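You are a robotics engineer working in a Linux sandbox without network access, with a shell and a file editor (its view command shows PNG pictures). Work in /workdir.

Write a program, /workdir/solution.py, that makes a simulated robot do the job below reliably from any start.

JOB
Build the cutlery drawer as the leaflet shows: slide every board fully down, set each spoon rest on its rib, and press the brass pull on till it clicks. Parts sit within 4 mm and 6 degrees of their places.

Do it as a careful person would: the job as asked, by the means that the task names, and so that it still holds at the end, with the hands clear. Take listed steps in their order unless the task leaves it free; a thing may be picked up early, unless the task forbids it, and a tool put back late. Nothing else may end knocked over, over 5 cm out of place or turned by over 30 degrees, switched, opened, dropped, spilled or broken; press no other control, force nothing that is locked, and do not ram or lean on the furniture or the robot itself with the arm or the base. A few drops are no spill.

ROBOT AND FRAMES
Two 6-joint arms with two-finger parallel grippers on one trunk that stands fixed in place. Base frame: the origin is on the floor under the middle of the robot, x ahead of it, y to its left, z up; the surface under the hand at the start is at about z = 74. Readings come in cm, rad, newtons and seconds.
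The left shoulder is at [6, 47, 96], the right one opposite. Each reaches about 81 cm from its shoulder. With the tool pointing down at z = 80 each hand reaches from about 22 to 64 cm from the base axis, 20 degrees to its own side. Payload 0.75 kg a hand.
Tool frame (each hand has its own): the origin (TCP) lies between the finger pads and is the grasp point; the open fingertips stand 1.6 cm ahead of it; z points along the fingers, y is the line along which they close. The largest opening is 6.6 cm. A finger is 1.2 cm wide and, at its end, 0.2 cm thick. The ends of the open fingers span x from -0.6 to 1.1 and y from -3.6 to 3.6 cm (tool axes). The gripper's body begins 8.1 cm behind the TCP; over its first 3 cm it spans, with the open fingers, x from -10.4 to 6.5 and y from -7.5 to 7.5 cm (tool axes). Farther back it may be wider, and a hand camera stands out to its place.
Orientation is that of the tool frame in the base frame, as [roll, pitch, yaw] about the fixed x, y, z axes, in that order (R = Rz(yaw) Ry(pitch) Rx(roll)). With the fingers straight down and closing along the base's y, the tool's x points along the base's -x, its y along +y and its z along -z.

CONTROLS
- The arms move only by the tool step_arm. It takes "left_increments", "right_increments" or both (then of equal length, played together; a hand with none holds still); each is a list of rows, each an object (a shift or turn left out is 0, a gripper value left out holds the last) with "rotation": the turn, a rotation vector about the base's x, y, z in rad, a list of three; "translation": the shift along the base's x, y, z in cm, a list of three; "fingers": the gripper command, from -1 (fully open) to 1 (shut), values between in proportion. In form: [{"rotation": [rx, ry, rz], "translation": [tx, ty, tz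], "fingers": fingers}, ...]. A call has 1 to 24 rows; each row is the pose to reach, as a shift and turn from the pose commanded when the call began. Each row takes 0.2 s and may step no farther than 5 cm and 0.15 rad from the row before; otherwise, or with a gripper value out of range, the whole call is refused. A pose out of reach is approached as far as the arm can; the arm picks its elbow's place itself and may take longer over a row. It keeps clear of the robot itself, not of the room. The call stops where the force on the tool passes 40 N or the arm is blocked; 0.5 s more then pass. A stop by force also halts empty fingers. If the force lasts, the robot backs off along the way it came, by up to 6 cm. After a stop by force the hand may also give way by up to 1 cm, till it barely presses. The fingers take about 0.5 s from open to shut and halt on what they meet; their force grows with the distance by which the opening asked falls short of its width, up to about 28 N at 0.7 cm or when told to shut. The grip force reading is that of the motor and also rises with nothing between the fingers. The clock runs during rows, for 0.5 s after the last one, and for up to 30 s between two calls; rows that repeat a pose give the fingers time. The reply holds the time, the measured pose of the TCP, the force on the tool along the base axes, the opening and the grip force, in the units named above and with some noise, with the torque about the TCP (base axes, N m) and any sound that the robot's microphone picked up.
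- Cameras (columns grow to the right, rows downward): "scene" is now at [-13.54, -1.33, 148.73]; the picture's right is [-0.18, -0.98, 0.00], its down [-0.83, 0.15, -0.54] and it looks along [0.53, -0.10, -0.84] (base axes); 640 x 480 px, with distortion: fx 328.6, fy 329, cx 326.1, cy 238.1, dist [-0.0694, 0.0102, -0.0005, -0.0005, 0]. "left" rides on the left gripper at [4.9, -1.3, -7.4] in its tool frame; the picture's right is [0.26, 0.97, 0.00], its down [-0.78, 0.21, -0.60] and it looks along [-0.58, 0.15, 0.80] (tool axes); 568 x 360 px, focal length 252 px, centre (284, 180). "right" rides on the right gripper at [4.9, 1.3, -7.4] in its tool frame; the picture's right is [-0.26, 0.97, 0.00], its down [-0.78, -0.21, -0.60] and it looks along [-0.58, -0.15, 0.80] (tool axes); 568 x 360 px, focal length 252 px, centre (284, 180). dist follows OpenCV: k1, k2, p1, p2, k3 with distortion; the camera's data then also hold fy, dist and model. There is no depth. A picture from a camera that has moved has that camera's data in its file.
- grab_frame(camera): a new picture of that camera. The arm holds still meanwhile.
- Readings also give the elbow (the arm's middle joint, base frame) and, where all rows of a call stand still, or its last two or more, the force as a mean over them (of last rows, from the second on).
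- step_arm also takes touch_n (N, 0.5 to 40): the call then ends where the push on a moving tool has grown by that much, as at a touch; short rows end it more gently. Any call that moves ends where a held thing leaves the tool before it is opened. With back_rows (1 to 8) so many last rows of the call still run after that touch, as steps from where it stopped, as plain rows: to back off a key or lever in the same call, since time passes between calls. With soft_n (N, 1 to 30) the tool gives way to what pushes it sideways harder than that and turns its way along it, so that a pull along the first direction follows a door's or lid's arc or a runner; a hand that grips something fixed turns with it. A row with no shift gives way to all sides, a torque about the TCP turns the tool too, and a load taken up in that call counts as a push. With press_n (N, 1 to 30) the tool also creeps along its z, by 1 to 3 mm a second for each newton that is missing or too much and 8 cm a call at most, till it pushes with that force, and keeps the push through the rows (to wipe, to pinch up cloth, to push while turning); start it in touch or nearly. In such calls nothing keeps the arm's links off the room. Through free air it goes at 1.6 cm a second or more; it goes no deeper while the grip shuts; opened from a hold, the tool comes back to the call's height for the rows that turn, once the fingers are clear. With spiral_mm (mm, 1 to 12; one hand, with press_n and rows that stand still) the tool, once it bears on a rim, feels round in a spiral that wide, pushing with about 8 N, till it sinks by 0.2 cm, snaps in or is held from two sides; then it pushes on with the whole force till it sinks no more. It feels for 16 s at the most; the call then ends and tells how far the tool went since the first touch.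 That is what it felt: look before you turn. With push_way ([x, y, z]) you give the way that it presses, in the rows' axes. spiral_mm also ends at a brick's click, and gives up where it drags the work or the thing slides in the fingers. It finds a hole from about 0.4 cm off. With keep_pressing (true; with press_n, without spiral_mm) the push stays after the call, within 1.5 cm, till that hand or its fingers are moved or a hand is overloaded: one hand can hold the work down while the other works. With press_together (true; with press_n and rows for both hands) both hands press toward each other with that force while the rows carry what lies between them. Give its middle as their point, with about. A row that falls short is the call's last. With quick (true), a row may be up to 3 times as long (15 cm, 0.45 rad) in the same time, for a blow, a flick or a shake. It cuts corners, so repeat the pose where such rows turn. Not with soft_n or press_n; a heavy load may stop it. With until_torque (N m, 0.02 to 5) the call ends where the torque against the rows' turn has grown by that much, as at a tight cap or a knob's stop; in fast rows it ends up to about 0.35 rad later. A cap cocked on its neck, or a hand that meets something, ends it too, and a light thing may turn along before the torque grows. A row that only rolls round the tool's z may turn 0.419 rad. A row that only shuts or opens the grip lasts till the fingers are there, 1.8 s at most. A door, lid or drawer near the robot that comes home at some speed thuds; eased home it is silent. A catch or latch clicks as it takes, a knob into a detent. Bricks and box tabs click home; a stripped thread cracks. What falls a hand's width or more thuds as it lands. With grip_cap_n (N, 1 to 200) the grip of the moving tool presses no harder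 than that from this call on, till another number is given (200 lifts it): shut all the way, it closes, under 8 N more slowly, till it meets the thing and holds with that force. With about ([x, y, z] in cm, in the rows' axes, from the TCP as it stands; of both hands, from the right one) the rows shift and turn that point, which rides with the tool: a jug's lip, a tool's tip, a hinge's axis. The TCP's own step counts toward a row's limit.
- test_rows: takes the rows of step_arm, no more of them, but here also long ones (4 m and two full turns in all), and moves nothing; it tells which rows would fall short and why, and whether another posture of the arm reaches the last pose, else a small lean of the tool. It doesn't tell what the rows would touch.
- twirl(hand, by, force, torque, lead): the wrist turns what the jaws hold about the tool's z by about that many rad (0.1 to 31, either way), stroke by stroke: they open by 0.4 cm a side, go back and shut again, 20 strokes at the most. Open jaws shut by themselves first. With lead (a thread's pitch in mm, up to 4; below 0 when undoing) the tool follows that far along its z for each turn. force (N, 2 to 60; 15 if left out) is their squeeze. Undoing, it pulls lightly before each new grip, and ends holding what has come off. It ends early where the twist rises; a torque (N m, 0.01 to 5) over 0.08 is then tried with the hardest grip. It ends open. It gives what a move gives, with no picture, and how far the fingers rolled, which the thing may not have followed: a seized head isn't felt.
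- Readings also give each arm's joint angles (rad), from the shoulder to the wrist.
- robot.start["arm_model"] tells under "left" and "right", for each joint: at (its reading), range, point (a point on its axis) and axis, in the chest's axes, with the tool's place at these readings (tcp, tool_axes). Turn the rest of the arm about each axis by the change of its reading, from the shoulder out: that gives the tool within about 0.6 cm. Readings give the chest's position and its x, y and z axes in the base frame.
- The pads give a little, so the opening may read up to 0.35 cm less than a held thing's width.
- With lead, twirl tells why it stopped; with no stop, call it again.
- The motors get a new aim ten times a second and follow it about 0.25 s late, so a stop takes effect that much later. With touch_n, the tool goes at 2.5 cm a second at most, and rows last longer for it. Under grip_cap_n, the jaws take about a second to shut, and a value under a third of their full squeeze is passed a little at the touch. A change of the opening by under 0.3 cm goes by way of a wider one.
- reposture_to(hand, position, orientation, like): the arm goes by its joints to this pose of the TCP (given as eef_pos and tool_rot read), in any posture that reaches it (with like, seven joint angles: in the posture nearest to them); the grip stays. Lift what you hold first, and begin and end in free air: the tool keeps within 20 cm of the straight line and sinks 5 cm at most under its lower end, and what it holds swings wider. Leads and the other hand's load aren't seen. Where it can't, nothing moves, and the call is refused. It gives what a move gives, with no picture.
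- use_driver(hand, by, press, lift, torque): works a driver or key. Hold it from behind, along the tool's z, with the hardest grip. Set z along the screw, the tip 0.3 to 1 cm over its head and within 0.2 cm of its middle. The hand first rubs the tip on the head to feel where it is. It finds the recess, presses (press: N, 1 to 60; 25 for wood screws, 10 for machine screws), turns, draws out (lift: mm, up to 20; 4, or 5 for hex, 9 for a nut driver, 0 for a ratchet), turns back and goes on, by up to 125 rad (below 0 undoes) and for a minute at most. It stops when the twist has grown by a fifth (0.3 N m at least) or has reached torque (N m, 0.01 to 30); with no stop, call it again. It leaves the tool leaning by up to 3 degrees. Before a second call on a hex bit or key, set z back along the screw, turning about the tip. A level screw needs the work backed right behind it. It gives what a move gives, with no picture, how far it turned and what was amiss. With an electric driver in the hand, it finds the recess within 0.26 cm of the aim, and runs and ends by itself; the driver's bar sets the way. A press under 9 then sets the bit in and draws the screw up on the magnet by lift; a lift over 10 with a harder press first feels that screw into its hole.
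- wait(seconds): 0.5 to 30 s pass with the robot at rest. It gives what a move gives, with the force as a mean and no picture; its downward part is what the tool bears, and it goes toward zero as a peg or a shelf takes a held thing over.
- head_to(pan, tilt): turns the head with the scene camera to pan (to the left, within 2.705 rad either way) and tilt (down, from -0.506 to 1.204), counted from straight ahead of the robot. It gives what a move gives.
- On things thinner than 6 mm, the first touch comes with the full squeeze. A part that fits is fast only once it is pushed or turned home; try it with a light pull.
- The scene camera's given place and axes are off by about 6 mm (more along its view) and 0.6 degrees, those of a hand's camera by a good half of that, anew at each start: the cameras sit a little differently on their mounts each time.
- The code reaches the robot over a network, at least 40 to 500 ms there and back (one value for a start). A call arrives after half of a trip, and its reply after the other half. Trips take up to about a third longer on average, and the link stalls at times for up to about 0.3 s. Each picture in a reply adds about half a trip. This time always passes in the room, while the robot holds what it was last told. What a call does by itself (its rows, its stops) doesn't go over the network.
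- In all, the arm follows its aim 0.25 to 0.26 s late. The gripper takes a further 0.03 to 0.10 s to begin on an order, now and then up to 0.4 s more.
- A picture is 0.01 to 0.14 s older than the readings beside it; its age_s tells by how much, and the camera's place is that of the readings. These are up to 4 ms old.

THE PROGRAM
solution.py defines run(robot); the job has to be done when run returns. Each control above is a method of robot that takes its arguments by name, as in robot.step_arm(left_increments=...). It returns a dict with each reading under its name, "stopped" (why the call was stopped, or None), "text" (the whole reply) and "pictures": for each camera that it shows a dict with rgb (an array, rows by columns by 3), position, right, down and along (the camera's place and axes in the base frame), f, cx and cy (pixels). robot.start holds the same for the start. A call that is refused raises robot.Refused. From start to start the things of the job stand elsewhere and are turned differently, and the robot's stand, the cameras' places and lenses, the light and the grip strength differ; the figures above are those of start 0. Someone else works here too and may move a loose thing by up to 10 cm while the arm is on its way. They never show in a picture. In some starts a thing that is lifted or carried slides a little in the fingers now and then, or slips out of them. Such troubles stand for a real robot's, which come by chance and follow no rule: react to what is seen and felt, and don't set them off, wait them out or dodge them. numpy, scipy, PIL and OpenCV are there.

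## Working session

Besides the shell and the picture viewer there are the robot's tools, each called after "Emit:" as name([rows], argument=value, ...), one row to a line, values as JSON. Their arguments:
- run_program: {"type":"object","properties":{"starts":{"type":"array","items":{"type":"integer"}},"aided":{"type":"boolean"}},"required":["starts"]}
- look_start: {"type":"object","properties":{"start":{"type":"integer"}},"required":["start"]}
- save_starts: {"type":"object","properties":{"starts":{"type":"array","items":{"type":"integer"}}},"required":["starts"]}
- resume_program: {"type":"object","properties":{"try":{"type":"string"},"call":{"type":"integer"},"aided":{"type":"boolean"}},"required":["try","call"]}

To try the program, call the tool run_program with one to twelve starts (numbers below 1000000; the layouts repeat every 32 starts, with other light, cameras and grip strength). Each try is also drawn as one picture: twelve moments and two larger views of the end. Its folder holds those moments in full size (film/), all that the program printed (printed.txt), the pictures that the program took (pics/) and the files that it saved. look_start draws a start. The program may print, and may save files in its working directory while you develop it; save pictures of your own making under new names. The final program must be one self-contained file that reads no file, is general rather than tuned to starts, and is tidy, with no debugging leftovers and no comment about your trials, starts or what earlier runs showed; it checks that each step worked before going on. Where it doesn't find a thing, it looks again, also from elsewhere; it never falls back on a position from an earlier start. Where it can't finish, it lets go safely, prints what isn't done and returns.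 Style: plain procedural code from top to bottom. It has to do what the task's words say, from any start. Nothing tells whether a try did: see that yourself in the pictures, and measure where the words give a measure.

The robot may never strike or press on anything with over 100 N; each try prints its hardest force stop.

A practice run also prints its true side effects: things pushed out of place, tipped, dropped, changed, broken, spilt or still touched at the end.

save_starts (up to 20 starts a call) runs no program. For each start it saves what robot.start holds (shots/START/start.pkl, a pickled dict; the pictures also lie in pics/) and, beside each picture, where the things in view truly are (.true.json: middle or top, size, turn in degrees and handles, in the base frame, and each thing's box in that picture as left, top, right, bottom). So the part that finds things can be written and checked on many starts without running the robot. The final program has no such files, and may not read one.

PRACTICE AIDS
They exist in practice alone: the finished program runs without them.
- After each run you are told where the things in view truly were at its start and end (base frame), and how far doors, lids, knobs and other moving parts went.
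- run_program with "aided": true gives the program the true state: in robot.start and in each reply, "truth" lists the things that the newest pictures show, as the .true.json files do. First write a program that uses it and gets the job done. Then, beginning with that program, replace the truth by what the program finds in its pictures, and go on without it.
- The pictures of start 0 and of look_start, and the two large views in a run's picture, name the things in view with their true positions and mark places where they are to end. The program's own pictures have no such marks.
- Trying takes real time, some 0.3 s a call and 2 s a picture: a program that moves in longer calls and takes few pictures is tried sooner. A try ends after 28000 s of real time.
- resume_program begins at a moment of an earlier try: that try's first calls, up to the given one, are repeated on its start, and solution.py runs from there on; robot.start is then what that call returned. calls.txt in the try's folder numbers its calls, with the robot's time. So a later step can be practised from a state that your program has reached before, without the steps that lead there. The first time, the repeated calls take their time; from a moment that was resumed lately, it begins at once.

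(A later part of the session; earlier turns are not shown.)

```bash
cd /workdir && cat src/e_track.py src/e_yfind.py src/j_survey.py
```

```text
# ------------------------------------------------------------------ following the things

FOUND, CLEAR = 0.52, 0.68      # share of its edges from which a thing counts as seen, and as seen well
FIXED = ('left rack', 'right rack', 'leaflet')
RESTING = spread((1, 1, 0.02), (0.1, 0.1, 5))


def new_thing(kind):
    thing = add_frame(None, np.eye(4), np.full(6, 1e-4), kind)
    vars(thing).update(seat=None, home=None, share=None, lead=0, guess=None, sure=True, fallen=False, moves=0)
    return thing


def movables():
    return [thing for thing in W.things if thing.kind not in FIXED]


def in_shell():
    return [W.shell] + [thing for thing in W.things if thing.parent is W.shell]


def allow_motion(thing, amount):
    """Allows for a motion of the thing: by an amount of 1 as from a touch, by 3 as from a push or a slide."""
    play = min(amount, 1)
    if thing in W.held.values():
        sigma = spread((0.07 * amount ** 2, 0.01 * play, 0.12 * amount ** 2), (0.25 * play, 3 * amount, 0.12 * play))
        loosen(thing, sigma, inv(thing.T) @ shift(z=1.35))
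        loosen(thing.parent, play * spread(0.015, 0.1), shift(z=-15))
    elif thing.seat is not None:
        half = thing.shape.high[0]
        fade(thing, thing.home, np.sqrt(1 - play ** 2), spread((0.13, 0.05, 0.02), (0.5, 1 / half, 3 / half)))
    elif thing.parent is not None and thing.parent.kind in RACK_SLOTS:
        loosen(thing, amount * spread((0.4, 0.03, 0.02), (0.4, 0.1, 0.15)))
    elif thing.kind not in FIXED:
        loosen(thing, amount * RESTING / 2, upright=True)


def match(view, wanted):
    """Fits the things to a picture, with more freedom where they or the camera have moved. Tells whether it fitted."""
    start, best, weak = snapshot(), None, []
    for freedom, shaken in ((0, False), (1, False), (0, True), (3, False), (3, True)):
        if best and (freedom and not weak or shaken and (best.mean > CLEAR or view.name not in HANDS)):
            continue
        restore(start)
        for thing in weak:
            allow_motion(thing, freedom)
        if shaken:
            at = W.arm[view.name].at
            W.cov[at, at] += np.diag(JOINT_OFFSETS / 6) ** 2
            loosen(W.hand[view.name], 3 * SLACK)
        shares, mean = fit(view, wanted)
        score = sum(share or 0 for share in shares) + mean - 0.05 * np.sqrt(freedom) * (1 + len(weak)) - 0.15 * shaken
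        if best is None or score > best.score:
            best = SimpleNamespace(score=score, shares=shares, mean=mean, state=snapshot())
        poor = [thing for thing, share in zip(wanted, best.shares) if thing.seat is None and thing is not W.held.get(view.name)
                and share is not None and share < (FOUND + 0.08 if freedom else CLEAR)]
        weak += [thing for thing in poor if thing not in weak]
        if not poor and best.mean > CLEAR:
            break
    restore(best.state)
    for thing, share in zip(wanted, best.shares):
        thing.share = share
    if any(thing.share is not None and thing.share < FOUND - 0.1 * (thing not in weak) for thing in wanted):
        restore(start)
        seen = [thing for thing in wanted if is_seen(thing)]
        best.mean = fit(view, seen)[1] if seen else 0
    if best.mean >= FOUND + 0.08:
        W.mismatches[view.name] = 0
        return True
    restore(start)
    W.mismatches[view.name] += 1
    for thing in wanted:
        thing.share = thing.share and min(thing.share, FOUND - 0.01)
    return False


def look(camera, wanted=None):
    wanted = wanted or movables()
    for thing in wanted:
        allow_motion(thing, 0.05)
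    return match(take_view(camera), wanted)


def is_seen(thing):
    return (thing.share or 0) >= FOUND


def shell_is_seen():
    return np.mean([thing.share for thing in in_shell() if thing.share is not None] or 0) >= FOUND


def fit_afresh(view, wanted, enough):
    """The best of several fits, for a camera whose pose is hardly known. Tells whether it has been taken."""
    start, results = snapshot(), []
    for _ in range(8):
        restore(start)
        results.append((fit(view, wanted)[1], snapshot()))
        if results[-1][0] > enough + 0.12:
            break
    share, state = max(results, key=lambda result: result[0])
    restore(state if share > enough else start)
    return share > enough


# ------------------------------------------------------------------ finding the things

DIRECTIONS = 12


def pixel_grid(left, top, right, bottom, stride):
    return np.stack(np.meshgrid(np.arange(left, right, stride), np.arange(top, bottom, stride)), -1).astype(float)


def evidence(view):
    """How well each pixel suits an edge of each direction, each material, and all but each material.

    What is known to be something else, and the picture's border, speak neither for nor against."""
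    light = np.log(view.image.mean(2) + 15)
    slope, maps = (cv2.Sobel(light, cv2.CV_32F, 1, 0) + 1j * cv2.Sobel(light, cv2.CV_32F, 0, 1)) / 8, []
    for k in range(DIRECTIONS):
        turned = slope * np.exp(-2j * np.pi * k / DIRECTIONS)
        contrast = 3 * np.maximum(turned.real - np.abs(turned.imag), 0).astype(np.float32)
        maps.append(cv2.dilate(contrast ** 2 / (contrast ** 2 + 0.008), np.ones((3, 3))))
    maps = np.concatenate([maps, view.like.transpose(2, 0, 1), 1 - view.like.transpose(2, 0, 1)])
    grid = pixel_grid(0, 0, *view.size, 2)
    material = cast(bodies(), view.T[:3, 3], pixel_rays(view, grid.reshape(-1, 2)))[1].reshape(grid.shape[:2])
    known = cv2.resize((material != TABLE).astype(np.uint8), view.size, interpolation=cv2.INTER_NEAREST)
    known[[0, -1]] = known[:, [0, -1]] = 1
    known = cv2.dilate(known, np.ones((3, 3))) > 0
    for material in (BRASS, GREEN):
        maps[DIRECTIONS + material, known] = np.maximum(maps[DIRECTIONS + material, known], 0.3)
    plain = [k for k in range(len(maps)) if k - DIRECTIONS not in (BRASS, GREEN)]
    maps[plain] = np.where(known, 0.35, maps[plain])
    return maps


def template(view, scene):
    """Points on the bodies' edges, on their faces and round them, with the map of evidence that each should suit."""
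    corners = project(view, np.vstack([carry(T, shape.outline) for _, shape, T in scene]))[0]
    low, high = corners.min(0), corners.max(0)
    stride = max(1.0, (high - low).max() / 40)
    S = edge_samples(view, scene, [None], 2.5 * stride)
    plain = (np.abs(S.sign) > 0.2) & ~np.isin(S.material, (BRASS, GREEN)).any(1)
    heading = np.arctan2(S.normal[:, 1] * S.sign, S.normal[:, 0] * S.sign)[plain]
    alike = (np.cos(heading[:, None] - heading) ** 8).sum(1)
    groups = [(S.points[plain], np.round(heading * DIRECTIONS / 2 / np.pi).astype(int) % DIRECTIONS, alike ** -0.8)]
    grid = pixel_grid(*(low - 5 * stride), *(high + 5 * stride), stride)
    rays = pixel_rays(view, grid.reshape(-1, 2))
    distance, material, _, who = cast(scene, view.T[:3, 3], rays)
    points = view.T[:3, 3] + rays * (distance - 3 * (who < 0))[:, None]
    main = np.bincount(material[who >= 0], minlength=2)[1:].argmax() + 1
    if main in (GREEN, WALNUT, BRASS, PAPER) and (material == main).sum() > 0.15 * (who >= 0).sum():
        inside = material == main
        away = ndimage.distance_transform_edt(who.reshape(grid.shape[:2]) < 0).ravel()
        for chosen, index in ((inside, main), ((away > 1.2) & (away < 2.5), len(ALBEDO) + main)):
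            chosen = W.random.permutation(np.flatnonzero(chosen))[:50]
            groups.append((points[chosen], np.full(len(chosen), DIRECTIONS + index), np.ones(len(chosen))))
    groups = [(points, index, weights / weights.sum()) for points, index, weights in groups if len(index) > 3]
    points, index, weights = [np.concatenate(column) for column in zip(*groups)] or [None] * 3
    return (points, index, weights / len(groups)) if groups else None


def likely_poses(view, parts, turns, area, count):
    """The poses in the area (x, x, y, y) at which the parts, each a shape and a pose, best suit the picture."""
    view.T = place(W.camera[view.name])
    maps, middle, found = evidence(view), np.array([np.mean(area[:2]), np.mean(area[2:]), TABLE_Z]), []
    size = parts[0][0].radius
    stride = np.linalg.norm(middle - view.T[:3, 3]) / view.K[0, 0] * (1.6 if size < 5 else 2.5)
    shifts = np.pad(pixel_grid(*np.array(area)[[0, 2, 1, 3]], stride).reshape(-1, 2) - middle[:2], ((0, 0), (0, 1)))
    seen_shifts = (shifts @ view.T[:3, :3]).astype(np.float32)
    for turn in turns:
        T = shift(*middle) @ turn
        marks = template(view, [(None, shape, T @ within) for shape, within in parts])
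        if marks is None:
            continue
        c = project(view, marks[0])[1].astype(np.float32)
        depth = np.maximum(c[:, 2] + seen_shifts[:, 2:], 1)
        u, v = [((c[:, a] + seen_shifts[:, a:a + 1]) / depth * view.K[a, a] + view.K[a, 2] + 0.5).clip(0, view.size[a] - 1)
                for a in (0, 1)]
        score = maps[marks[1], v.astype(int), u.astype(int)] @ marks[2]
        for _ in range(count):
            best = score.argmax()
            found.append((score[best], shift(*shifts[best]) @ T))
            score[np.linalg.norm(shifts - shifts[best], axis=1) < 2] = 0
    chosen = []
    for score, T in sorted(found, key=lambda entry: -entry[0]):
        if len(chosen) < count and all(np.linalg.norm(offset(T, U) * [1, 1, 1, 7, 7, 3]) > 2.5 for _, U in chosen):
            chosen.append((score, T))
    return chosen


def headings(span, stride, middle=0, z=0.0):
    return [pose(rot_z(a), (0, 0, z)) for a in np.radians(middle + np.arange(-span / 2, span / 2, stride))]


def lose(thing):
    W.things = [other for other in W.things if thing not in (other, other.parent)]
    if thing not in W.missing:
        W.missing.append(thing)


def suppose(thing, view, T, play):
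    """Takes it that the thing is where the camera sees T, within this play (cm, degrees) of its height and lean."""
    put(thing, W.camera[view.name], inv(view.T) @ T, spread(0.5, 15))
    loosen(thing, spread((0, 0, 6), 0), inv(T) @ along(T[:3, 3], view.T[:3, 3]))
    attach(thing, None)
    constrain(thing, None, T, spread((50, 50, play[0]), (play[1], play[1], min(15, 45 / thing.shape.radius))), upright=True)


def turned_apart(kind, A, B):
    twin = rot_z(np.pi) if kind in EITHER_WAY else rot_y(np.pi * (kind == 'end board'))
    return min(np.linalg.norm(offset(A, U)[3:]) for U in (B, B @ pose(twin)))


def shown(view, thing):
    """How much of a part the picture shows, in the part's own colour."""
    shape, scene = thing.shape, bodies()
    uv = project(view, carry(place(thing), shape.middle + W.random.uniform(-0.45, 0.45, (80, 3)) * (shape.high - shape.low)))[0]
    uv = uv[((uv > 0) & (uv < view.size)).all(1)]
    _, material, _, who = cast(scene, view.T[:3, 3], pixel_rays(view, uv))
    own = np.isin(who, [n for n, other in enumerate(W.things) if thing in (other, other.parent)])
    return view.like[uv[:, 1].astype(int), uv[:, 0].astype(int), material] @ own / 80


def is_plausible(view, thing, others):
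    """Whether a thing, where it is taken to be, stays out of the others and shows well enough."""
    middle = np.r_[carry(place(thing), thing.shape.middle), 0]
    return thing.kind in FIXED or room(middle[None], others, 0) > 0.3 and shown(view, thing) > 0.27


def find(thing, view, turns, area, play, least, hints=()):
    """Searches the picture for the thing, together with the parts that stand in it. Tells whether it is there.

    Its lead tells by how much it suits the picture better than when turned otherwise; hinted poses carry it on."""
    parts = [child for child in W.frames if child.parent is thing and child not in W.missing]
    things, missing, start = list(W.things), list(W.missing), snapshot()
    lose(thing)
    shapes, others = [(thing.shape, np.eye(4))] + [(part.shape, part.T) for part in parts], [
        (other.shape, place(other)) for other in movables()]
    likely = likely_poses(view, shapes, turns, area, 10 if thing.kind == 'pull' or thing.fallen else 6)
    W.things, results = W.things + [thing] + parts, []

    def try_pose(score, T):
        restore(start)
        view.T = place(W.camera[view.name])
        suppose(thing, view, T, play)
        wanted = parts + [thing] * (thing.kind not in FIXED)
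        share, T = min(fit(view, wanted)[1] if wanted else score, 1.1), place(thing)
        score, hinted = score or share - 0.12, any(turned_apart(thing.kind, T, hint) < 0.25 for hint in hints)
        if share > 0 and is_plausible(view, thing, others):
            rank = (share + score) / 2 + hinted * thing.lead + (0.15 * np.log(view.found + 1) if wanted else 0)
            results.append(SimpleNamespace(score=score, value=(share + score) / 2, rank=rank, T=T, state=snapshot()))

    for candidate in [(score, T) for score, T in likely if score > max(likely[0][0] - 0.13, 0.45)] + [(0, T) for T in hints]:
        try_pose(*candidate)
    for best in sorted(results, key=lambda result: result.rank)[-1:] * (thing.kind not in FIXED):
        for axis in np.eye(3)[2 * (best.T[2, 2] > 0.8):]:
            try_pose(best.score, best.T @ shift(*thing.shape.middle) @ pose(rot(np.pi * axis)) @ shift(*-thing.shape.middle))
    best = max(results, key=lambda result: result.rank, default=None)
    thing.share = best.value if best else 0
    if thing.share <= least:
        restore(start)
        W.things, W.missing = things, missing
        thing.guess = likely[0][1] if likely and thing.guess is None else thing.guess
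        return False
    restore(best.state)
    thing.lead = min([0.12] + [best.rank - other.rank for other in results if turned_apart(thing.kind, best.T, other.T) > 0.25])
    W.missing.remove(thing)
    return True


def resting(kind, fallen):
    """The ways in which a part can stand on the table (the pull also tipped onto its lip) and, once fallen, lie on it."""
    shape, poses = SHAPES[kind], []
    turns = [np.eye(3)] + [rot_x(0.4)] * (kind == 'pull')
    turns += [rot_x(QUARTER), rot_x(-QUARTER), rot_x(np.pi), rot_y(QUARTER), rot_y(-QUARTER)] * fallen
    for R in turns:
        corners = (shape.outline - shape.middle) @ R.T
        if R[2, 2] > 0.9 or np.ptp(corners[:, 2]) < 3.2 * np.ptp(corners[:, :2], axis=0).min():
            span = 180 if abs(R[2, 2]) > 0.9 and kind in EITHER_WAY else 360
            poses += [T @ pose(R, (0, 0, -corners[:, 2].min())) @ shift(*-shape.middle)
                      for T in headings(span, min(15, 80 / shape.radius))]
    return poses


def around(point, reach):
    return point[0] - reach, point[0] + reach, point[1] - reach, point[1] + reach


def table_edge(view):
    """From how far ahead the table is seen."""
    grid = pixel_grid(18, -45, 45, 45, 0.5)
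    u, v = project(view, np.dstack([grid, np.full(grid.shape[:2], TABLE_Z)]))[0].astype(np.float32).transpose(2, 0, 1)
    table = cv2.remap(view.like[..., TABLE], u, v, cv2.INTER_LINEAR).mean(0)
    return grid[0, np.argmax(table > 0.6 * table.max()), 0]


# ------------------------------------------------------------------ getting to know the scene

WHOLE_TABLE = (20, 76, -68, 46)
CERTAIN = 0.11                 # the lead from which it is clear which way round a thing stands
FIRM = (0.03, 0.2)             # play in height and lean of what stands right on the table


def aim_head(pan, tilt):
    W.robot.head_to(pan=pan, tilt=tilt)
    picture = W.robot.grab_frame(camera='scene')['pictures']['scene']
    put(W.camera['scene'], None, camera_pose(picture), SCENE_MOUNT)
    return make_view('scene', picture['rgb'])


def list_things():
    W.shell = new_thing('shell')
    W.missing = [W.shell]
    for kind, slots in RACK_SLOTS.items():
        W.missing.append(new_thing(kind))
        for board, y in slots:
            put(new_thing(board), W.missing[-1], shift(0, y, 0.6), spread((0.3, 0.06, 0.03), (1, 0.1, 0.3)))
    W.missing += [new_thing(kind) for kind in ['leaflet', 'front', 'pull'] + ['spoon rest'] * 4]


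def search(thing, view, area=WHOLE_TABLE, least=0.6, hints=()):
    """Searches a picture for a thing, in the ways in which it may stand or lie."""
    kind = thing.kind
    if kind in RACK_SLOTS:
        return find(thing, view, headings(12, 3), (30, 62, 8, 50) if kind == 'left rack' else (30, 62, -55, -12), FIRM, 0.5)
    if kind == 'leaflet':
        return find(thing, view, [T @ LEAFLET_LEAN for T in headings(36, 3, -90)], (58, 84, -24, 18), (0.3, 2), 0.45)
    play = (1, 6) if thing.fallen else {'shell': FIRM, 'spoon rest': FIRM, 'pull': (0.5, 3)}.get(kind, (0.4, 1))
    found = find(thing, view, resting(kind, thing.fallen), area, play, 0.45 if kind == 'shell' else least, hints)
    thing.sure = found and kind in ('shell', 'spoon rest') and not thing.fallen and thing.share > 0.7 and thing.lead > 0.05
    return found


def peer(hand, point, distances, liking, margin=3):
    """Takes a picture of a point from the clear posture that is liked best."""
    joints = viewpoints(hand, np.array([point]), distances, 200)
    joints = joints[arm_room(hand, joints) > margin] if len(joints) else joints
    for q in sorted(joints, key=liking, reverse=True)[:4]:
        if travel(hand, q, 6.6):
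            return take_view(hand)
    return None


def hand_near(point):
    hand = 'left' if point[1] > 0 else 'right'
    return OTHER[hand] if W.held[hand] else hand


def eye_at(hand, q):
    return (tool_at(hand, q) @ W.camera[hand].T)[:3, 3]


def calibrate_arm(hand):
    """Finds the offsets of an arm's joints from looks at the things, with the forearm rolled this way and that."""
    wanted, done = [thing for thing in movables() if thing.sure or thing is W.shell], 0
    point, arm = place(W.shell)[:3, 3] * [1, 0.5, 1] - [0, 10 * MIRROR[hand], 0], W.arm[hand]
    arm.T, W.cov[arm.at], W.cov[:, arm.at], W.mismatches[hand] = np.zeros(6), 0, 0, 0
    W.cov[arm.at, arm.at] = np.diag(JOINT_OFFSETS ** 2)

    def liking(q):
        return np.log(1 + len(edges_in_view(hand, q, wanted)[2].uv)) - abs(q[3] - (0, 1, -1)[done])

    for _ in range(7):
        view = peer(hand, point, (30, 44), liking, 7)
        done += view is not None and fit_afresh(view, wanted, 0.66)
        if done == 3:
            break
    park(hand)
    return done > 0


def inspect(thing):
    """Looks at a thing from close by, till it is clear whether it is there and which way round it stands."""
    hits, misses, thing.lead = 0, 0, min(thing.lead, 0.03)
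    for _ in range(6):
        T = place(thing)
        point, axis = carry(T, thing.shape.middle), T[:3, int(thing.shape.radius > 5)]
        hand = hand_near(point)

        def liking(q):
            sight = point - eye_at(hand, q)
            count = len(edges_in_view(hand, q, [thing])[2].uv)
            return 2.5 * np.log(1 + count) + 4 * min(abs(sight @ axis) / np.linalg.norm(sight), 0.75) + 0.3 * W.random.normal()

        view = peer(hand, point, np.array([13, 22]) + thing.shape.radius, liking)
        if view is not None:
            match(view, [other for other in movables() if other.sure])
            found = search(thing, view, around(point, 7), 0.68, [T])
            hits, misses = hits + found, misses + (not found)
            if found and thing.lead >= CERTAIN and hits > misses + (thing.share < 0.8) or misses > hits + 1:
                break
    thing.sure = hits >= misses
    if not thing.sure:
        lose(thing)
    return thing.sure


def in_sight(eye, points):
    far = np.linalg.norm(points - eye, axis=1)
    return cast(bodies(), eye, (points - eye) / far[:, None])[0] > far


def hunt(thing):
    """Searches for a part with the hands' cameras: near where it is guessed to be, and where the head can't see."""
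    points = np.pad(pixel_grid(W.table_edge - 2, -66, 76, 44, 2).reshape(-1, 2), ((0, 0), (0, 1)), constant_values=TABLE_Z + 0.5)
    points = points[room(np.pad(points, ((0, 0), (0, 1)))[:, None], obstacles(), 0) > 0]
    distances = cdist(points, points, 'chebyshev')
    chance = np.where((distances < 3) @ ~in_sight(place(W.camera['scene'])[:3, 3], points), 1, 0.1)
    if thing.guess is not None:
        away = np.linalg.norm(points - thing.guess[:3, 3], axis=1)
        chance = chance / (1 + (away / 20) ** 2) + 5 * (away < 5)
    for _ in range(10):
        best = np.argmax(np.exp(-(distances / 8) ** 2) @ chance)
        hand, spot = hand_near(points[best]), np.flatnonzero(distances[best] < 11)
        view = peer(hand, points[best], np.array([22, 32]) + thing.shape.radius,
                    lambda q: in_sight(eye_at(hand, q), points[spot]) @ chance[spot])
        chance[spot] *= np.where(in_sight(eye_at(hand, true_joints(hand)), points[spot]), 0.05, 0.5)
        if view is not None:
            match(view, movables())
            if search(thing, view, around(points[best], 12), 0.65) and inspect(thing):
                return True
    thing.guess = None
    return False


def find_again(thing):
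    """Searches for a thing that isn't where it was taken to be: first about where it last stood, at last as fallen over."""
    if thing in W.things:
        thing.guess = place(thing)
    lose(thing)
    for hand in HANDS:
        park(hand)
    view, thing.lead = take_view('scene'), 0.03
    match(view, movables())
    if thing.guess is not None:
        hints = [thing.guess @ shift(x) for x in (-1.5, 0, 1.5)]
        if search(thing, view, around(thing.guess[:3, 3], 15), hints=hints) and inspect(thing):
            return True
    if search(thing, view) and inspect(thing) or (thing.fallen or thing.shape.radius < 5) and hunt(thing):
        return True
    if thing.fallen or thing is W.shell:
        return False
    thing.fallen = True
    return find_again(thing)


def survey():
    """Finds all the things and the errors of both arms. Tells whether the work can begin."""
    for hand in HANDS:
        fit_afresh(make_view(hand, W.robot.start['pictures'][hand]['rgb']), [W.hand[hand]], 0.78)
    for hand in HANDS:
        park(hand)
    list_things()
    for pan, tilt in ((-0.15, 0.9), (0.1, 1.0), (-0.35, 1.0)):
        view = aim_head(pan, tilt)
        W.table_edge = table_edge(view)
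        if movables():
            match(view, movables())
        for least in (0.75, 0.6):
            for thing in list(W.missing):
                search(thing, view, least=least if thing.kind == 'spoon rest' else 0.6)
        if not any(thing.kind in ('shell', *RACK_SLOTS) for thing in W.missing):
            break
    else:
        return False
    if not all([calibrate_arm(hand) for hand in HANDS]):
        return False
    for thing in [thing for thing in W.things if not thing.sure]:
        inspect(thing)
    for thing in [thing for thing in W.missing if thing.kind not in FIXED]:
        find_again(thing)
    return W.shell in W.things
```

```bash
cd /workdir && cat src/dev.py exp.py exp_front.py exp_drop.py mk.sh lk.py t111.py; cat runs/039_start1026/printed.txt | head -30
```

```text
# ================================================================== DEV
import pickle, time, json, os, sys, traceback
np.set_printoptions(precision=2,suppress=True,linewidth=170)
def overlay(view,wanted=None,scale=2,gap=3):
    view.T=place(W.camera[view.name]); im=cv2.resize(np.clip(view.image[:,:,::-1],0,255).astype(np.uint8),None,fx=scale,fy=scale,interpolation=cv2.INTER_CUBIC)
    S=edge_samples(view,bodies(),wanted or (W.things+([W.hand[view.name]] if view.name in HANDS else [])),gap)
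    if len(S.uv):
        ok=attraction(*edge_profiles(view,S,3),1.3)[0][:,6]>0.25
        for (u,v),o in zip(S.uv,ok): cv2.circle(im,(int(round(((u+.5)*scale-.5)*16)),int(round(((v+.5)*scale-.5)*16))),9,(0,255,0) if o else (0,0,255),-1,cv2.LINE_AA,4)
    return im
NAMES={'drawer shell':'shell','grooved end board':'end board','long divider':'long divider','cross divider':'cross divider','spoon rest':'spoon rest','drawer front':'front','edge pull':'pull','drawer leaflet':'leaflet'}
def truth_pose(t):
    k=NAMES[t['name']]; yaw=np.radians(t['yaw']); sh=SHAPES[k]; c=t['centre']
    if k in('end board','cross divider','spoon rest','front','pull'): yaw+=np.pi/2
    if k=='leaflet': return pose(rot_z(yaw)@LEAFLET_LEAN[:3,:3],c)@shift(z=-14.85)
    return pose(rot_z(yaw),c)@shift(*-sh.middle)
def layout_truth(s):
    th={}
    for c in ['scene','left','right']:
        for t in json.load(open(f'/workdir/shots/{s%32}/pics/000_{c}.true.json'))['things']: th[(t['name'],tuple(t['centre']))]=t
    return [t for t in th.values() if t['name'] in NAMES]
def add_thing(kind,parent,T,sigma):
    t=new_thing(kind); put(t,parent,T,sigma,upright=True); W.things.append(t); return t
def things_from_truth(s):
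    T=layout_truth(s); x=[t for t in T if t['name']=='long divider'][0]['centre'][0]
    for t in T: add_thing(NAMES[t['name']],None,truth_pose(t),spread((.3,.3,.03),(.3,.3,1.5)))
    for k,p in (('left rack',(x,28.5)),('right rack',(x+3,-34.2))): add_thing(k,None,flat(*p,0),spread((.3,.3,.03),(.1,.1,1)))
    W.shell=[t for t in W.things if t.kind=='shell'][0]; W.table_edge=x-20
def now(): return W.reply['time_s']
def P(*a): print(f'[{now():.0f}]',*a,file=open('log.txt','a') if getattr(W,'robot',None) and hasattr(W,'calls') else sys.stdout)
def mm(x): return '['+' '.join(f'{v:.1f}' for v in np.r_[x[:3]*10,np.degrees(x[3:])])+']'
def dump():
    d={k:v for k,v in vars(W).items() if k not in('robot','reply')}; d['reply']={k:v for k,v in W.reply.items() if k not in('pictures',)}; return d
def save(tag):
    pickle.dump(dump(),open(f'ck_{tag}.pkl','wb')); P('CHECKPOINT',tag,'call',W.calls)
def load(f,robot=None):
    vars(W).clear(); vars(W).update(pickle.load(open(f,'rb'))); W.robot=robot and counted(robot)
    W.things=[t for t in W.things if t.kind!='stand']; W.missing=[t for t in W.missing if t.kind!='stand']
    for t in W.things: t.shape=SHAPES[t.kind]
    vars(W).setdefault('failed',{h:[] for h in HANDS}); vars(W).setdefault('mismatches',dict(left=0,right=0,scene=0))
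    for l in W.lens.values(): vars(l).setdefault('tone',(.2,.33))
    for t in W.frames:
        if t.kind: vars(t).setdefault('guess',None); vars(t).setdefault('lead',0)
def counted(robot):
    def wrap_(name):
        def f(**k):
            r=getattr(robot,name)(**k); W.calls+=1
            if 'truth' in r and r['truth']: W.truth=r['truth']['things'] if isinstance(r['truth'],dict) else r['truth']
            if name=='grab_frame': W.rgb=r['pictures'][k['camera']]['rgb']
            if name=='step_arm' and (r['stopped'] or 'out of reach' in r['text']): P('STOP',r['stopped'],[l for l in r['text'].split('\n') if 'reach' in l])
            if 'heard' in r['text']: P('SOUND',[l for l in r['text'].split('\n') if 'heard' in l],r.get('heard'))
            return r
        return f
    return SimpleNamespace(start=robot.start,Refused=robot.Refused,**{n:wrap_(n) for n in('step_arm','grab_frame','head_to','wait','test_rows','reposture_to')})
SHORT={'shell':'S','end board':'E','long divider':'L','cross divider':'C','spoon rest':'r','front':'F','pull':'P'}
_match=match
def match(view,wanted):
    if hasattr(W,'calls'):
        d=dump(); d['things_wanted']=wanted; d['camera_name']=view.name
        for t in W.things: t.shape=None
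        pickle.dump(d,open(f'look{W.calls:04d}.pkl','wb'))
        for t in W.things: t.shape=SHAPES[t.kind]
    lost=_match(view,wanted)
    if hasattr(W,'calls'):
        P(f'  look#{W.calls}',view.name,' '.join(f'{SHORT.get(t.kind,t.kind)}{t.share*100:.0f}' for t in wanted if t.share is not None),'' if lost else 'REJECT')
    return lost
def relook(f):
    load(f); return make_view(W.camera_name,W.rgb),W.things_wanted
def true_of(thing):
    c=carry(place(thing),thing.shape.middle); L=[t for t in getattr(W,'truth',[]) if NAMES.get(t['name'])==thing.kind]
    return min(L,key=lambda t:np.linalg.norm(c-t['centre'])) if L else None
def true_err(thing):
    t=true_of(thing)
    return 'no truth' if t is None else f"err {(carry(place(thing),thing.shape.middle)-t['centre'])*10} yaw {np.degrees(wrap(yaw_of(place(thing))-yaw_of(truth_pose(t)))):.1f} tilt {t['tilt']}"
def traced(name):
    f=globals()[name]
    def g(*a,**k):
        t=time.process_time(); r=f(*a,**k); P(name,*[x if isinstance(x,str) else getattr(x,'kind','') for x in a],'->',r if isinstance(r,(bool,np.bool_,int,np.integer,str)) or r is None else type(r).__name__,f'cpu {time.process_time()-t:.1f}'); return r
    globals()[name]=g
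def start_number(): return int(os.getcwd().split('start')[-1].split('_')[0])
def dev_begin(robot):
    begin(robot); W.calls=0; W.robot=counted(robot)
def state(tag,way):
    part=way.part; h=part.shape.high[0]; e=(carry(inv(seat_pose(way))@place(part),[(-h,0,0),(h,0,0)])-[(-h,0,0),(h,0,0)])*10
    o=offset(inv(way.grip),place_in(part,W.hand[way.hand]))
    P(tag,f'x {misfit(way)[0]*10:.1f} y {e[0,1]:.1f} {e[1,1]:.1f} z {e[0,2]:.1f} {e[1,2]:.1f} roll {np.degrees(misfit(way)[3]):.1f} inhand {np.degrees(o[4]):.1f} sh {part.share or 0:.2f}',W.reply[way.hand+'_force'])
_gauge=gauge
def gauge(way,*a,**k):
    _gauge(way,*a,**k); state(' '+sys._getframe(1).f_code.co_name+'<'+sys._getframe(2).f_code.co_name[:9],way)
def true_in_shell(thing):
    t,s=true_of(thing),true_of(W.shell)
    return 'no truth' if t is None or s is None else f"true in shell {carry(inv(truth_pose(s)),t['centre'])} tilt {t['tilt']} est {carry(place_in(thing,W.shell),thing.shape.middle)}"
for n in ('pick','slide_shell','better_shell_path','bring','enter','put_in','leave','set_down','inspect','hunt','find_again','calibrate_arm','press','way_aside','poke','make_room','make_sure','empty','regrip','hand_over','meeting','clear_the_way','set_aside'): traced(n)
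def layout_err(thing,s):
    L=[truth_pose(t) for t in layout_truth(s) if NAMES[t['name']]==thing.kind]; T=place(thing)
    if not L: return '-'
    U=min(L,key=lambda U:np.linalg.norm((U-T)[:2,3])); a=np.degrees(wrap(yaw_of(T)-yaw_of(U)))
    if thing.kind=='spoon rest': a=(a+90)%180-90
    return '%.0f,%.0f,%.0f,%.0f°'%(*(T-U)[:3,3]*10,a)
_find=find
def find(thing,view,*a,**k):
    if hasattr(W,'calls') and view.name!='scene': pickle.dump((dump(),view.name,thing,a,k),open(f'find{W.calls:04d}.pkl','wb'))
    r=_find(thing,view,*a,**k); P('  find',view.name,thing.kind,f'{thing.share:.2f}/{thing.lead:.2f}',r,place(thing)[:2,3].round(0),layout_err(thing,getattr(W,'layout',None) or start_number()) if r else ''); return r
_fit_afresh=fit_afresh
def fit_afresh(view,wanted,e):
    if hasattr(W,'calls') and W.calls: pickle.dump((dump(),view.name,wanted),open(f'fresh{W.calls:04d}.pkl','wb'))
    r=_fit_afresh(view,wanted,e); P('  afresh',view.name,r,(W.arm[view.name].T*1000).round(0),W.q[view.name][3].round(1)); return r

def doubt(frame, reference):
    """Standard deviations of the frame's pose as seen from the reference, in its own axes."""
    J = twist_in(frame, reference)
    return np.sqrt(np.diag(J @ W.cov @ J.T))


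def report():
    s=start_number()
    P(' '.join(t.kind[:2]+' '+layout_err(t,s) for t in W.things if t.kind in ('shell','front','pull','spoon rest')))
    P('missing',[t.kind for t in W.missing],'edge',W.table_edge,'offs',[(W.arm[h].T*1000).round(0) for h in HANDS])
_survey,_fit_part,_sits,_begin,_slide,_run=survey,fit_part,sits,begin,slide_shell,run
def begin(robot):
    _begin(robot); W.calls=0; W.robot=counted(robot); W.t0=time.time()
def survey():
    ok=_survey(); report(); save('s'); return ok
def fit_part(way):
    P('WAY',way.part.kind,way.hand,way.seat,way.grip[:3,2:].T.ravel(),f'{way.value:.1f}','real',int(time.time()-W.t0)); W.way=way
    ok=_fit_part(way); save(str(sum(t.seat is not None for t in W.things))+('' if ok else f'f{W.setbacks}')); return ok
def sits(way):
    ok=_sits(way); P('SITS',ok,mm(misfit(way)),f'{way.part.share or 0:.2f}',true_in_shell(way.part) if hasattr(W,'truth') else ''); return ok
def slide_shell(path):
    ok=_slide(path); P('SHELL',place(W.shell)[:2,3].round(0),round(np.degrees(yaw_of(place(W.shell)))),'goal',path[-1][:2,3].round(0),round(np.degrees(yaw_of(path[-1])))); return ok
def run(robot):
    try: _run(robot)
    except Exception: P('CRASH',traceback.format_exc()); save('crash')
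    P('END',[(k,s) for k,s,_ in open_jobs()])


def front_state(tag):
    F=[t for t in W.things+W.missing if t.kind=='front'][0]; t=true_of(F)
    P('FRONT',tag,'est',carry(place(F),F.shape.middle).round(1),'up',place(F)[2,:3].round(2),'sure',F.sure,F in W.things,'true',t and (t['centre'],t['tilt']))
    return F
_take_up=take_up
def take_up(way):
    P('  shut',W.opening[way.hand],'grip',way.grip[:3,3].round(1),'skew',round(np.degrees(np.arccos(min(way.skew[2,2],1)))))
    r=_take_up(way); P('  taken',r,W.opening[way.hand],mm(offset(way.grip,inv(way.part.T))),way.part.share); return r
def run(robot):
    try:
        begin(robot); survey(); n=start_number()
        _oj=open_jobs
        globals()['open_jobs']=lambda: _oj()[-2:]
        F=front_state('start')
        for trial in range(4):
            way=way_aside(F)
            if way is None or not pick(way): P('NO FIRST PICK'); empty('right'); take_stock(); continue
            h=way.hand; face=1 if (n+trial)%2 else -1
            others=obstacles(but=[F]); best=None
            for _ in range(1500):
                T=flat(W.random.uniform(W.table_edge+8,58),W.random.uniform(-58,-15),W.random.uniform(-np.pi,np.pi))
                lying=T@pose(rot_x(face*QUARTER),(0,-face*1,1)); tilted=shift(z=0.8)@T@pose(rot_x(face*0.45))
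                e=ease_at(h,(tilted@inv(F.T))[None],3.5)[0]
                if e<1 or (face<0 and lying[0,2]>0.5): continue
                v=min(room(np.pad(carry(lying,F.shape.outline),((0,0),(0,1)))[None],others,0)[0],3)+min(e,3)/3
                if best is None or v>best[0]: best=(v,tilted)
            travel(h,above(h,best[1]@inv(F.T),4)); glide(h,F,best[1]); set_fingers(h,6.6)
            glide(h,W.hand[h],place(W.hand[h])@shift(z=-4)); empty(h)
            take_stock(); front_state(f'dropped face {face}'); save(f'd{trial}')
            for k in range(3):
                if F not in W.things: break
                if place(F)[2,2]>0.97: break
                way=way_aside(F)
                if way is None: P('NO WAY'); break
                set_aside(way); front_state('set'); take_stock(); front_state('stock')
            ok=F in W.things and place(F)[2,2]>0.97
            P('RESULT',face,ok,'real',int(time.time()-W.t0))
            if not ok or time.time()-W.t0>900: break
    except Exception: P('CRASH',traceback.format_exc()); save('crash')




def front_state(tag):
    F=[t for t in W.things+W.missing if t.kind=='front'][0]; t=true_of(F)
    P('FRONT',tag,'est',carry(place(F),F.shape.middle).round(1),'up',place(F)[2,:3].round(2),'sure',F.sure,F in W.things,'true',t and (t['centre'],t['tilt']))
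    return F
_take_up=take_up
def take_up(way):
    P('  shut',W.opening[way.hand],'grip',way.grip[:3,3].round(1),'skew',round(np.degrees(np.arccos(min(way.skew[2,2],1)))))
    r=_take_up(way); P('  taken',r,W.opening[way.hand],mm(offset(way.grip,inv(way.part.T))),way.part.share); return r
def run_front(robot):
    try:
        begin(robot); survey(); n=start_number()
        _oj=open_jobs
        globals()['open_jobs']=lambda: _oj()[-2:]
        F=front_state('start')
        for trial in range(4):
            way=way_aside(F)
            if way is None or not pick(way): P('NO FIRST PICK'); empty('right'); take_stock(); continue
            h=way.hand; face=1
            others=obstacles(but=[F]); best=None
            for _ in range(1500):
                T=flat(W.random.uniform(W.table_edge+8,58),W.random.uniform(-58,-15),W.random.uniform(-np.pi,np.pi))
                lying=T@pose(rot_x(face*QUARTER),(0,-face*1,1)); tilted=shift(z=0.8)@T@pose(rot_x(face*0.45))
                e=ease_at(h,(tilted@inv(F.T))[None],3.5)[0]
                if e<1 or (face<0 and lying[0,2]>0.5): continue
                v=min(room(np.pad(carry(lying,F.shape.outline),((0,0),(0,1)))[None],others,0)[0],3)+min(e,3)/3
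                if best is None or v>best[0]: best=(v,tilted)
            travel(h,above(h,best[1]@inv(F.T),4)); glide(h,F,best[1]); set_fingers(h,6.6)
            glide(h,W.hand[h],place(W.hand[h])@shift(z=-4)); empty(h)
            take_stock(); front_state(f'dropped face {face}'); save(f'd{trial}')
            for k in range(3):
                if F not in W.things: break
                if place(F)[2,2]>0.97: break
                way=way_aside(F)
                if way is None: P('NO WAY'); break
                set_aside(way); front_state('set'); take_stock(); front_state('stock')
            ok=F in W.things and place(F)[2,2]>0.97
            P('RESULT',face,ok,'real',int(time.time()-W.t0))
            if not ok or time.time()-W.t0>900: break
    except Exception: P('CRASH',traceback.format_exc()); save('crash')

def part_state(tag,F):
    t=true_of(F)
    P('PART',tag,F.kind,'est',carry(place(F),F.shape.middle).round(1),'up',place(F)[2,:3].round(2),F.sure,F in W.things,'true',t and (t['centre'],t['tilt']))
class Enough(Exception): pass
def bring(way):
    h,part=way.hand,way.part
    P('GOT',part.kind,W.drops,'handed' if way.handed else '',mm(offset(way.grip,inv(part.T))),'real',int(time.time()-W.t0))
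    W.drops+=1; W.setbacks=-1; W.dropped=part
    T=place(W.shell)@way.goal@shift(z=8)@inv(part.T); corners=route(h,above(h,T,4))
    path=paced(h,corners,0.75) if corners is not None else np.array([true_joints(h)]*20)
    n=min(W.random.integers(2,9),len(path)-3)
    drive(h,path[:n]); 
    send(h,[tool_at(h,q-W.arm[h].T+W.friction[h][:,0]) for q in path[n:n+3]],W.width[h]+0.8); set_fingers(h,0)
    P('DROP',part.kind,carry(place(part),part.shape.middle).round(1))
    return False
_take_stock=take_stock
def take_stock():
    _take_stock()
    if getattr(W,'dropped',None):
        part_state('stock',W.dropped)
        if W.drops>=3 or time.time()-W.t0>1500: raise Enough()
def run(robot):
    n=start_number()
    if n<32: return run_front(robot)
    try:
        begin(robot); survey(); _oj=open_jobs
        for job in (n%3,3+2*(n%2),5-2*(n%2)):
            globals()['open_jobs']=lambda: [(k,s,[W.dropped] if W.dropped and W.dropped in W.things else [] if W.dropped else p) for k,s,p in _oj()[job:job+1]]
            W.drops,W.dropped,W.setbacks=0,None,0
            try: build(); P('GAVE UP',list(SEATS)[job]); save(f'g{job}')
            except Enough: pass
            if time.time()-W.t0>1400: break
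    except Exception: P('CRASH',traceback.format_exc()); save('crash')
#!/bin/sh
cd /workdir; cat src/[a-y]_*.py > core.py
if [ "$1" = final ]; then cp core.py solution.py; else cat core.py src/dev.py exp.py $1 > solution.py; fi
from tf import *
# usage: lk.py run:call[:raw] ... ; shows fits
ims=[];lab=[]; sc=float(os.environ.get('S',1.3))
for a in sys.argv[1:]:
    p=a.split(':'); import glob; v,w=relook(glob.glob(f'runs/{p[0]}*/look{int(p[1]):04d}.pkl')[0]) if '_' in p[0] else relook(glob.glob(f'runs/{p[0]}_*/look{int(p[1]):04d}.pkl')[0])
    if 'pre' not in p: so._match(v,w)
    im=overlay(v,w,sc,5) if 'raw' not in p else cv2.resize(v.image[:,:,::-1].clip(0,255).astype(np.uint8),None,fx=sc,fy=sc,interpolation=cv2.INTER_CUBIC)
    ims.append(im); lab.append(a+' '+' '.join(f'{SHORT[t.kind]}{t.share*100:.0f}' for t in w if t.share is not None))
mont(ims,'v/a.png',int(os.environ.get('C',2)),labels=lab)
from tf import *
import sim, core as co
# flat fronts at random places near where the front stands
def trial(s,face,seed):
    W=sim.setup(s,seed); rng=np.random.default_rng(seed)
    F=[t for t in W.things if t.kind=='front'][0]
    W.things=[t for t in W.things if t.kind not in ('end board','long divider','cross divider','spoon rest')]
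    T0=F.T.copy()
    for _ in range(50):
        yaw=yaw_of(T0)+rng.normal()*0.4
        R=rot_z(yaw)@rot_x(face*np.pi/2); c=T0[:3,3]+R[:,2]*4.5+np.r_[rng.normal(size=2)*(3+_/5),0]
        best=None
        for z in np.arange(0,0.1,0.05):
            F.T=pose(R,(c[0],c[1],74+(0.76 if face>0 else 1.34)+z))@shift(0,0,-4.18)
            pts=np.pad(carry(F.T,np.vstack([F.shape.outline,np.stack(np.meshgrid(np.arange(-13,13.1,.5),[-.76,.76],np.arange(0,8.3,.5)),-1).reshape(-1,3)])),((0,0),(0,1)))
            if co.room(pts[None],co.obstacles(but=[F]),0)[0]>0: best=z; break
        if best is not None: break
    F.fallen=True; t=time.time()
    w=co.way_aside(F)
    print(s,'down' if face>0 else 'up  ',f'z {best:.1f}',c[:2].round(),round(np.degrees(yaw)),None if w is None else (w.hand,w.grip[:3,3].round(1),round(np.degrees(np.arccos(w.skew[2,2]))),w.target[:2,3].round()),f'{time.time()-t:.1f}s',flush=True)
for s in map(int,sys.argv[1:]):
    for face in (1,-1): trial(s,face,s)
Not done: 1 x front, 1 x pull
```

```bash
cd /workdir && ./mk.sh && rm -f v/a.png && S=1.15 C=2 python lk.py 037_start15:110 037_start1:143 037_start7:149 037_start15:110:raw; cp final_a.py solution.py; ls runs/039_start1026 runs/039_start1026/film | head -40; cat sim.py | head -80
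```

```text
runs/039_start1026:
calls.txt
film
film.png
pics
printed.txt
solution.py

runs/039_start1026/film:
00_0s.png
01_228s.png
02_455s.png
03_779s.png
04_1329s.png
05_1372s.png
06_1393s.png
07_1415s.png
08_1694s.png
09_1818s.png
10_1864s.png
11_1868s.png
# kinematic test of the planner
from tf import *
import core as co
LEAF=pickle.load(open('leaflets.pkl','rb'))
def setup(s,seed):
    r=start(s); co.begin(r); W=co.W; W.random=np.random.default_rng(seed)
    T=layout_truth(s); x=[t for t in T if t['name']=='long divider'][0]['centre'][0]
    def add(k,U):
        t=co.new_thing(k); t.lead=1; co.put(t,None,U,spread(.01,.01)); W.things.append(t)
    for t in T: add(NAMES[t['name']],truth_pose(t))
    if not any(t.kind=='leaflet' for t in W.things): add('leaflet',LEAF[s] if s in LEAF else flat(67+x-39.5,-4,-np.pi/2)@LEAFLET_LEAN)
    for k,p in (('left rack',(x,28.5)),('right rack',(x+3,-34.2))): add(k,flat(*p,0))
    if s==16:
        F=[t for t in W.things if t.kind=='front'][0]; F.T=pose(rot_z(np.radians(-1))@rot_x(np.radians(76)),(57.6,-47,76))@shift(*-F.shape.middle); F.fallen=True
    W.shell=[t for t in W.things if t.kind=='shell'][0]; W.table_edge=x-17.3
    for h in HANDS: W.q[h]=PARKED.copy()
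    return W
out=[]
def drive(hand,path,opening=None,free=True):
    W=co.W; W.q[hand]=np.array(path[-1]); 
    if opening is not None: W.opening[hand]=opening
    return True
def set_fingers(hand,o): co.W.opening[hand]=co.W.width[hand]-.12 if o==0 else o
def look(c,wanted=None):
    for t in wanted or co.W.things: t.share=1
    return True
def park(h):
    if not co.travel(h,PARKED): out.append('NOPARK')
def put_in(way): co.lower(way,0); return True
def watch(hand,part,anew=False):
    if os.environ.get('WATCH') and not _watch(hand,part,anew): out.append('NOWATCH')
_watch=co.watch
def sits(way): return True
def logged(n,f):
    def g(*a): r=f(*a); out.append(n(r,*a)); return r
    return g
vars(co).update(drive=drive,set_fingers=set_fingers,look=look,park=park,put_in=put_in,watch=watch,sits=sits,inspect=lambda t:True,find_again=lambda t:setattr(t,'sure',True))
co.fit_part=logged(lambda r,w:f"{SHORT[w.part.kind]}{w.hand[0]}{w.value:.1f}"+('' if r else '!!'),co.fit_part)
co.slide_shell=logged(lambda r,p:f"<{len(p)}:{p[-1][0,3]:.0f},{p[-1][1,3]:.0f},{np.degrees(yaw_of(p[-1])):.0f}>"+('' if r else '!!'),co.slide_shell)
co.set_down=logged(lambda r,w:f"aside({SHORT[w.part.kind]})"+('' if r else '!!'),co.set_down)
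co.hand_over=logged(lambda r,w:'H' if r else 'H!!',co.hand_over)
co.make_room=logged(lambda r,*a:'' if r else 'room!!',co.make_room)
for n in ('grasp','bring'): setattr(co,n,logged(lambda r,*a,n=n:'' if r else n+'!',getattr(co,n)))
if os.environ.get('DBG'):
    co.prospect=logged(lambda r,w,d:f"\n  [{SHORT[w.part.kind]} {co.place(w.part)[:2,3].round(0)}->{w.target[:2,3].round(0)} {r:.1f}]",co.prospect)
    co.way_aside=logged(lambda r,t:'' if r else f"\n  [{SHORT[t.kind]} none]",co.way_aside)
if __name__=='__main__':
  for s in map(int,sys.argv[1:]):
    W=setup(s%32,s); out.clear(); t0=time.time()
    try: co.build()
    except Exception: out.append(traceback.format_exc())
    print(s,'OK' if not co.open_jobs() else 'FAIL',' '.join(o for o in out if o),f'{time.time()-t0:.0f}s',flush=True)
```

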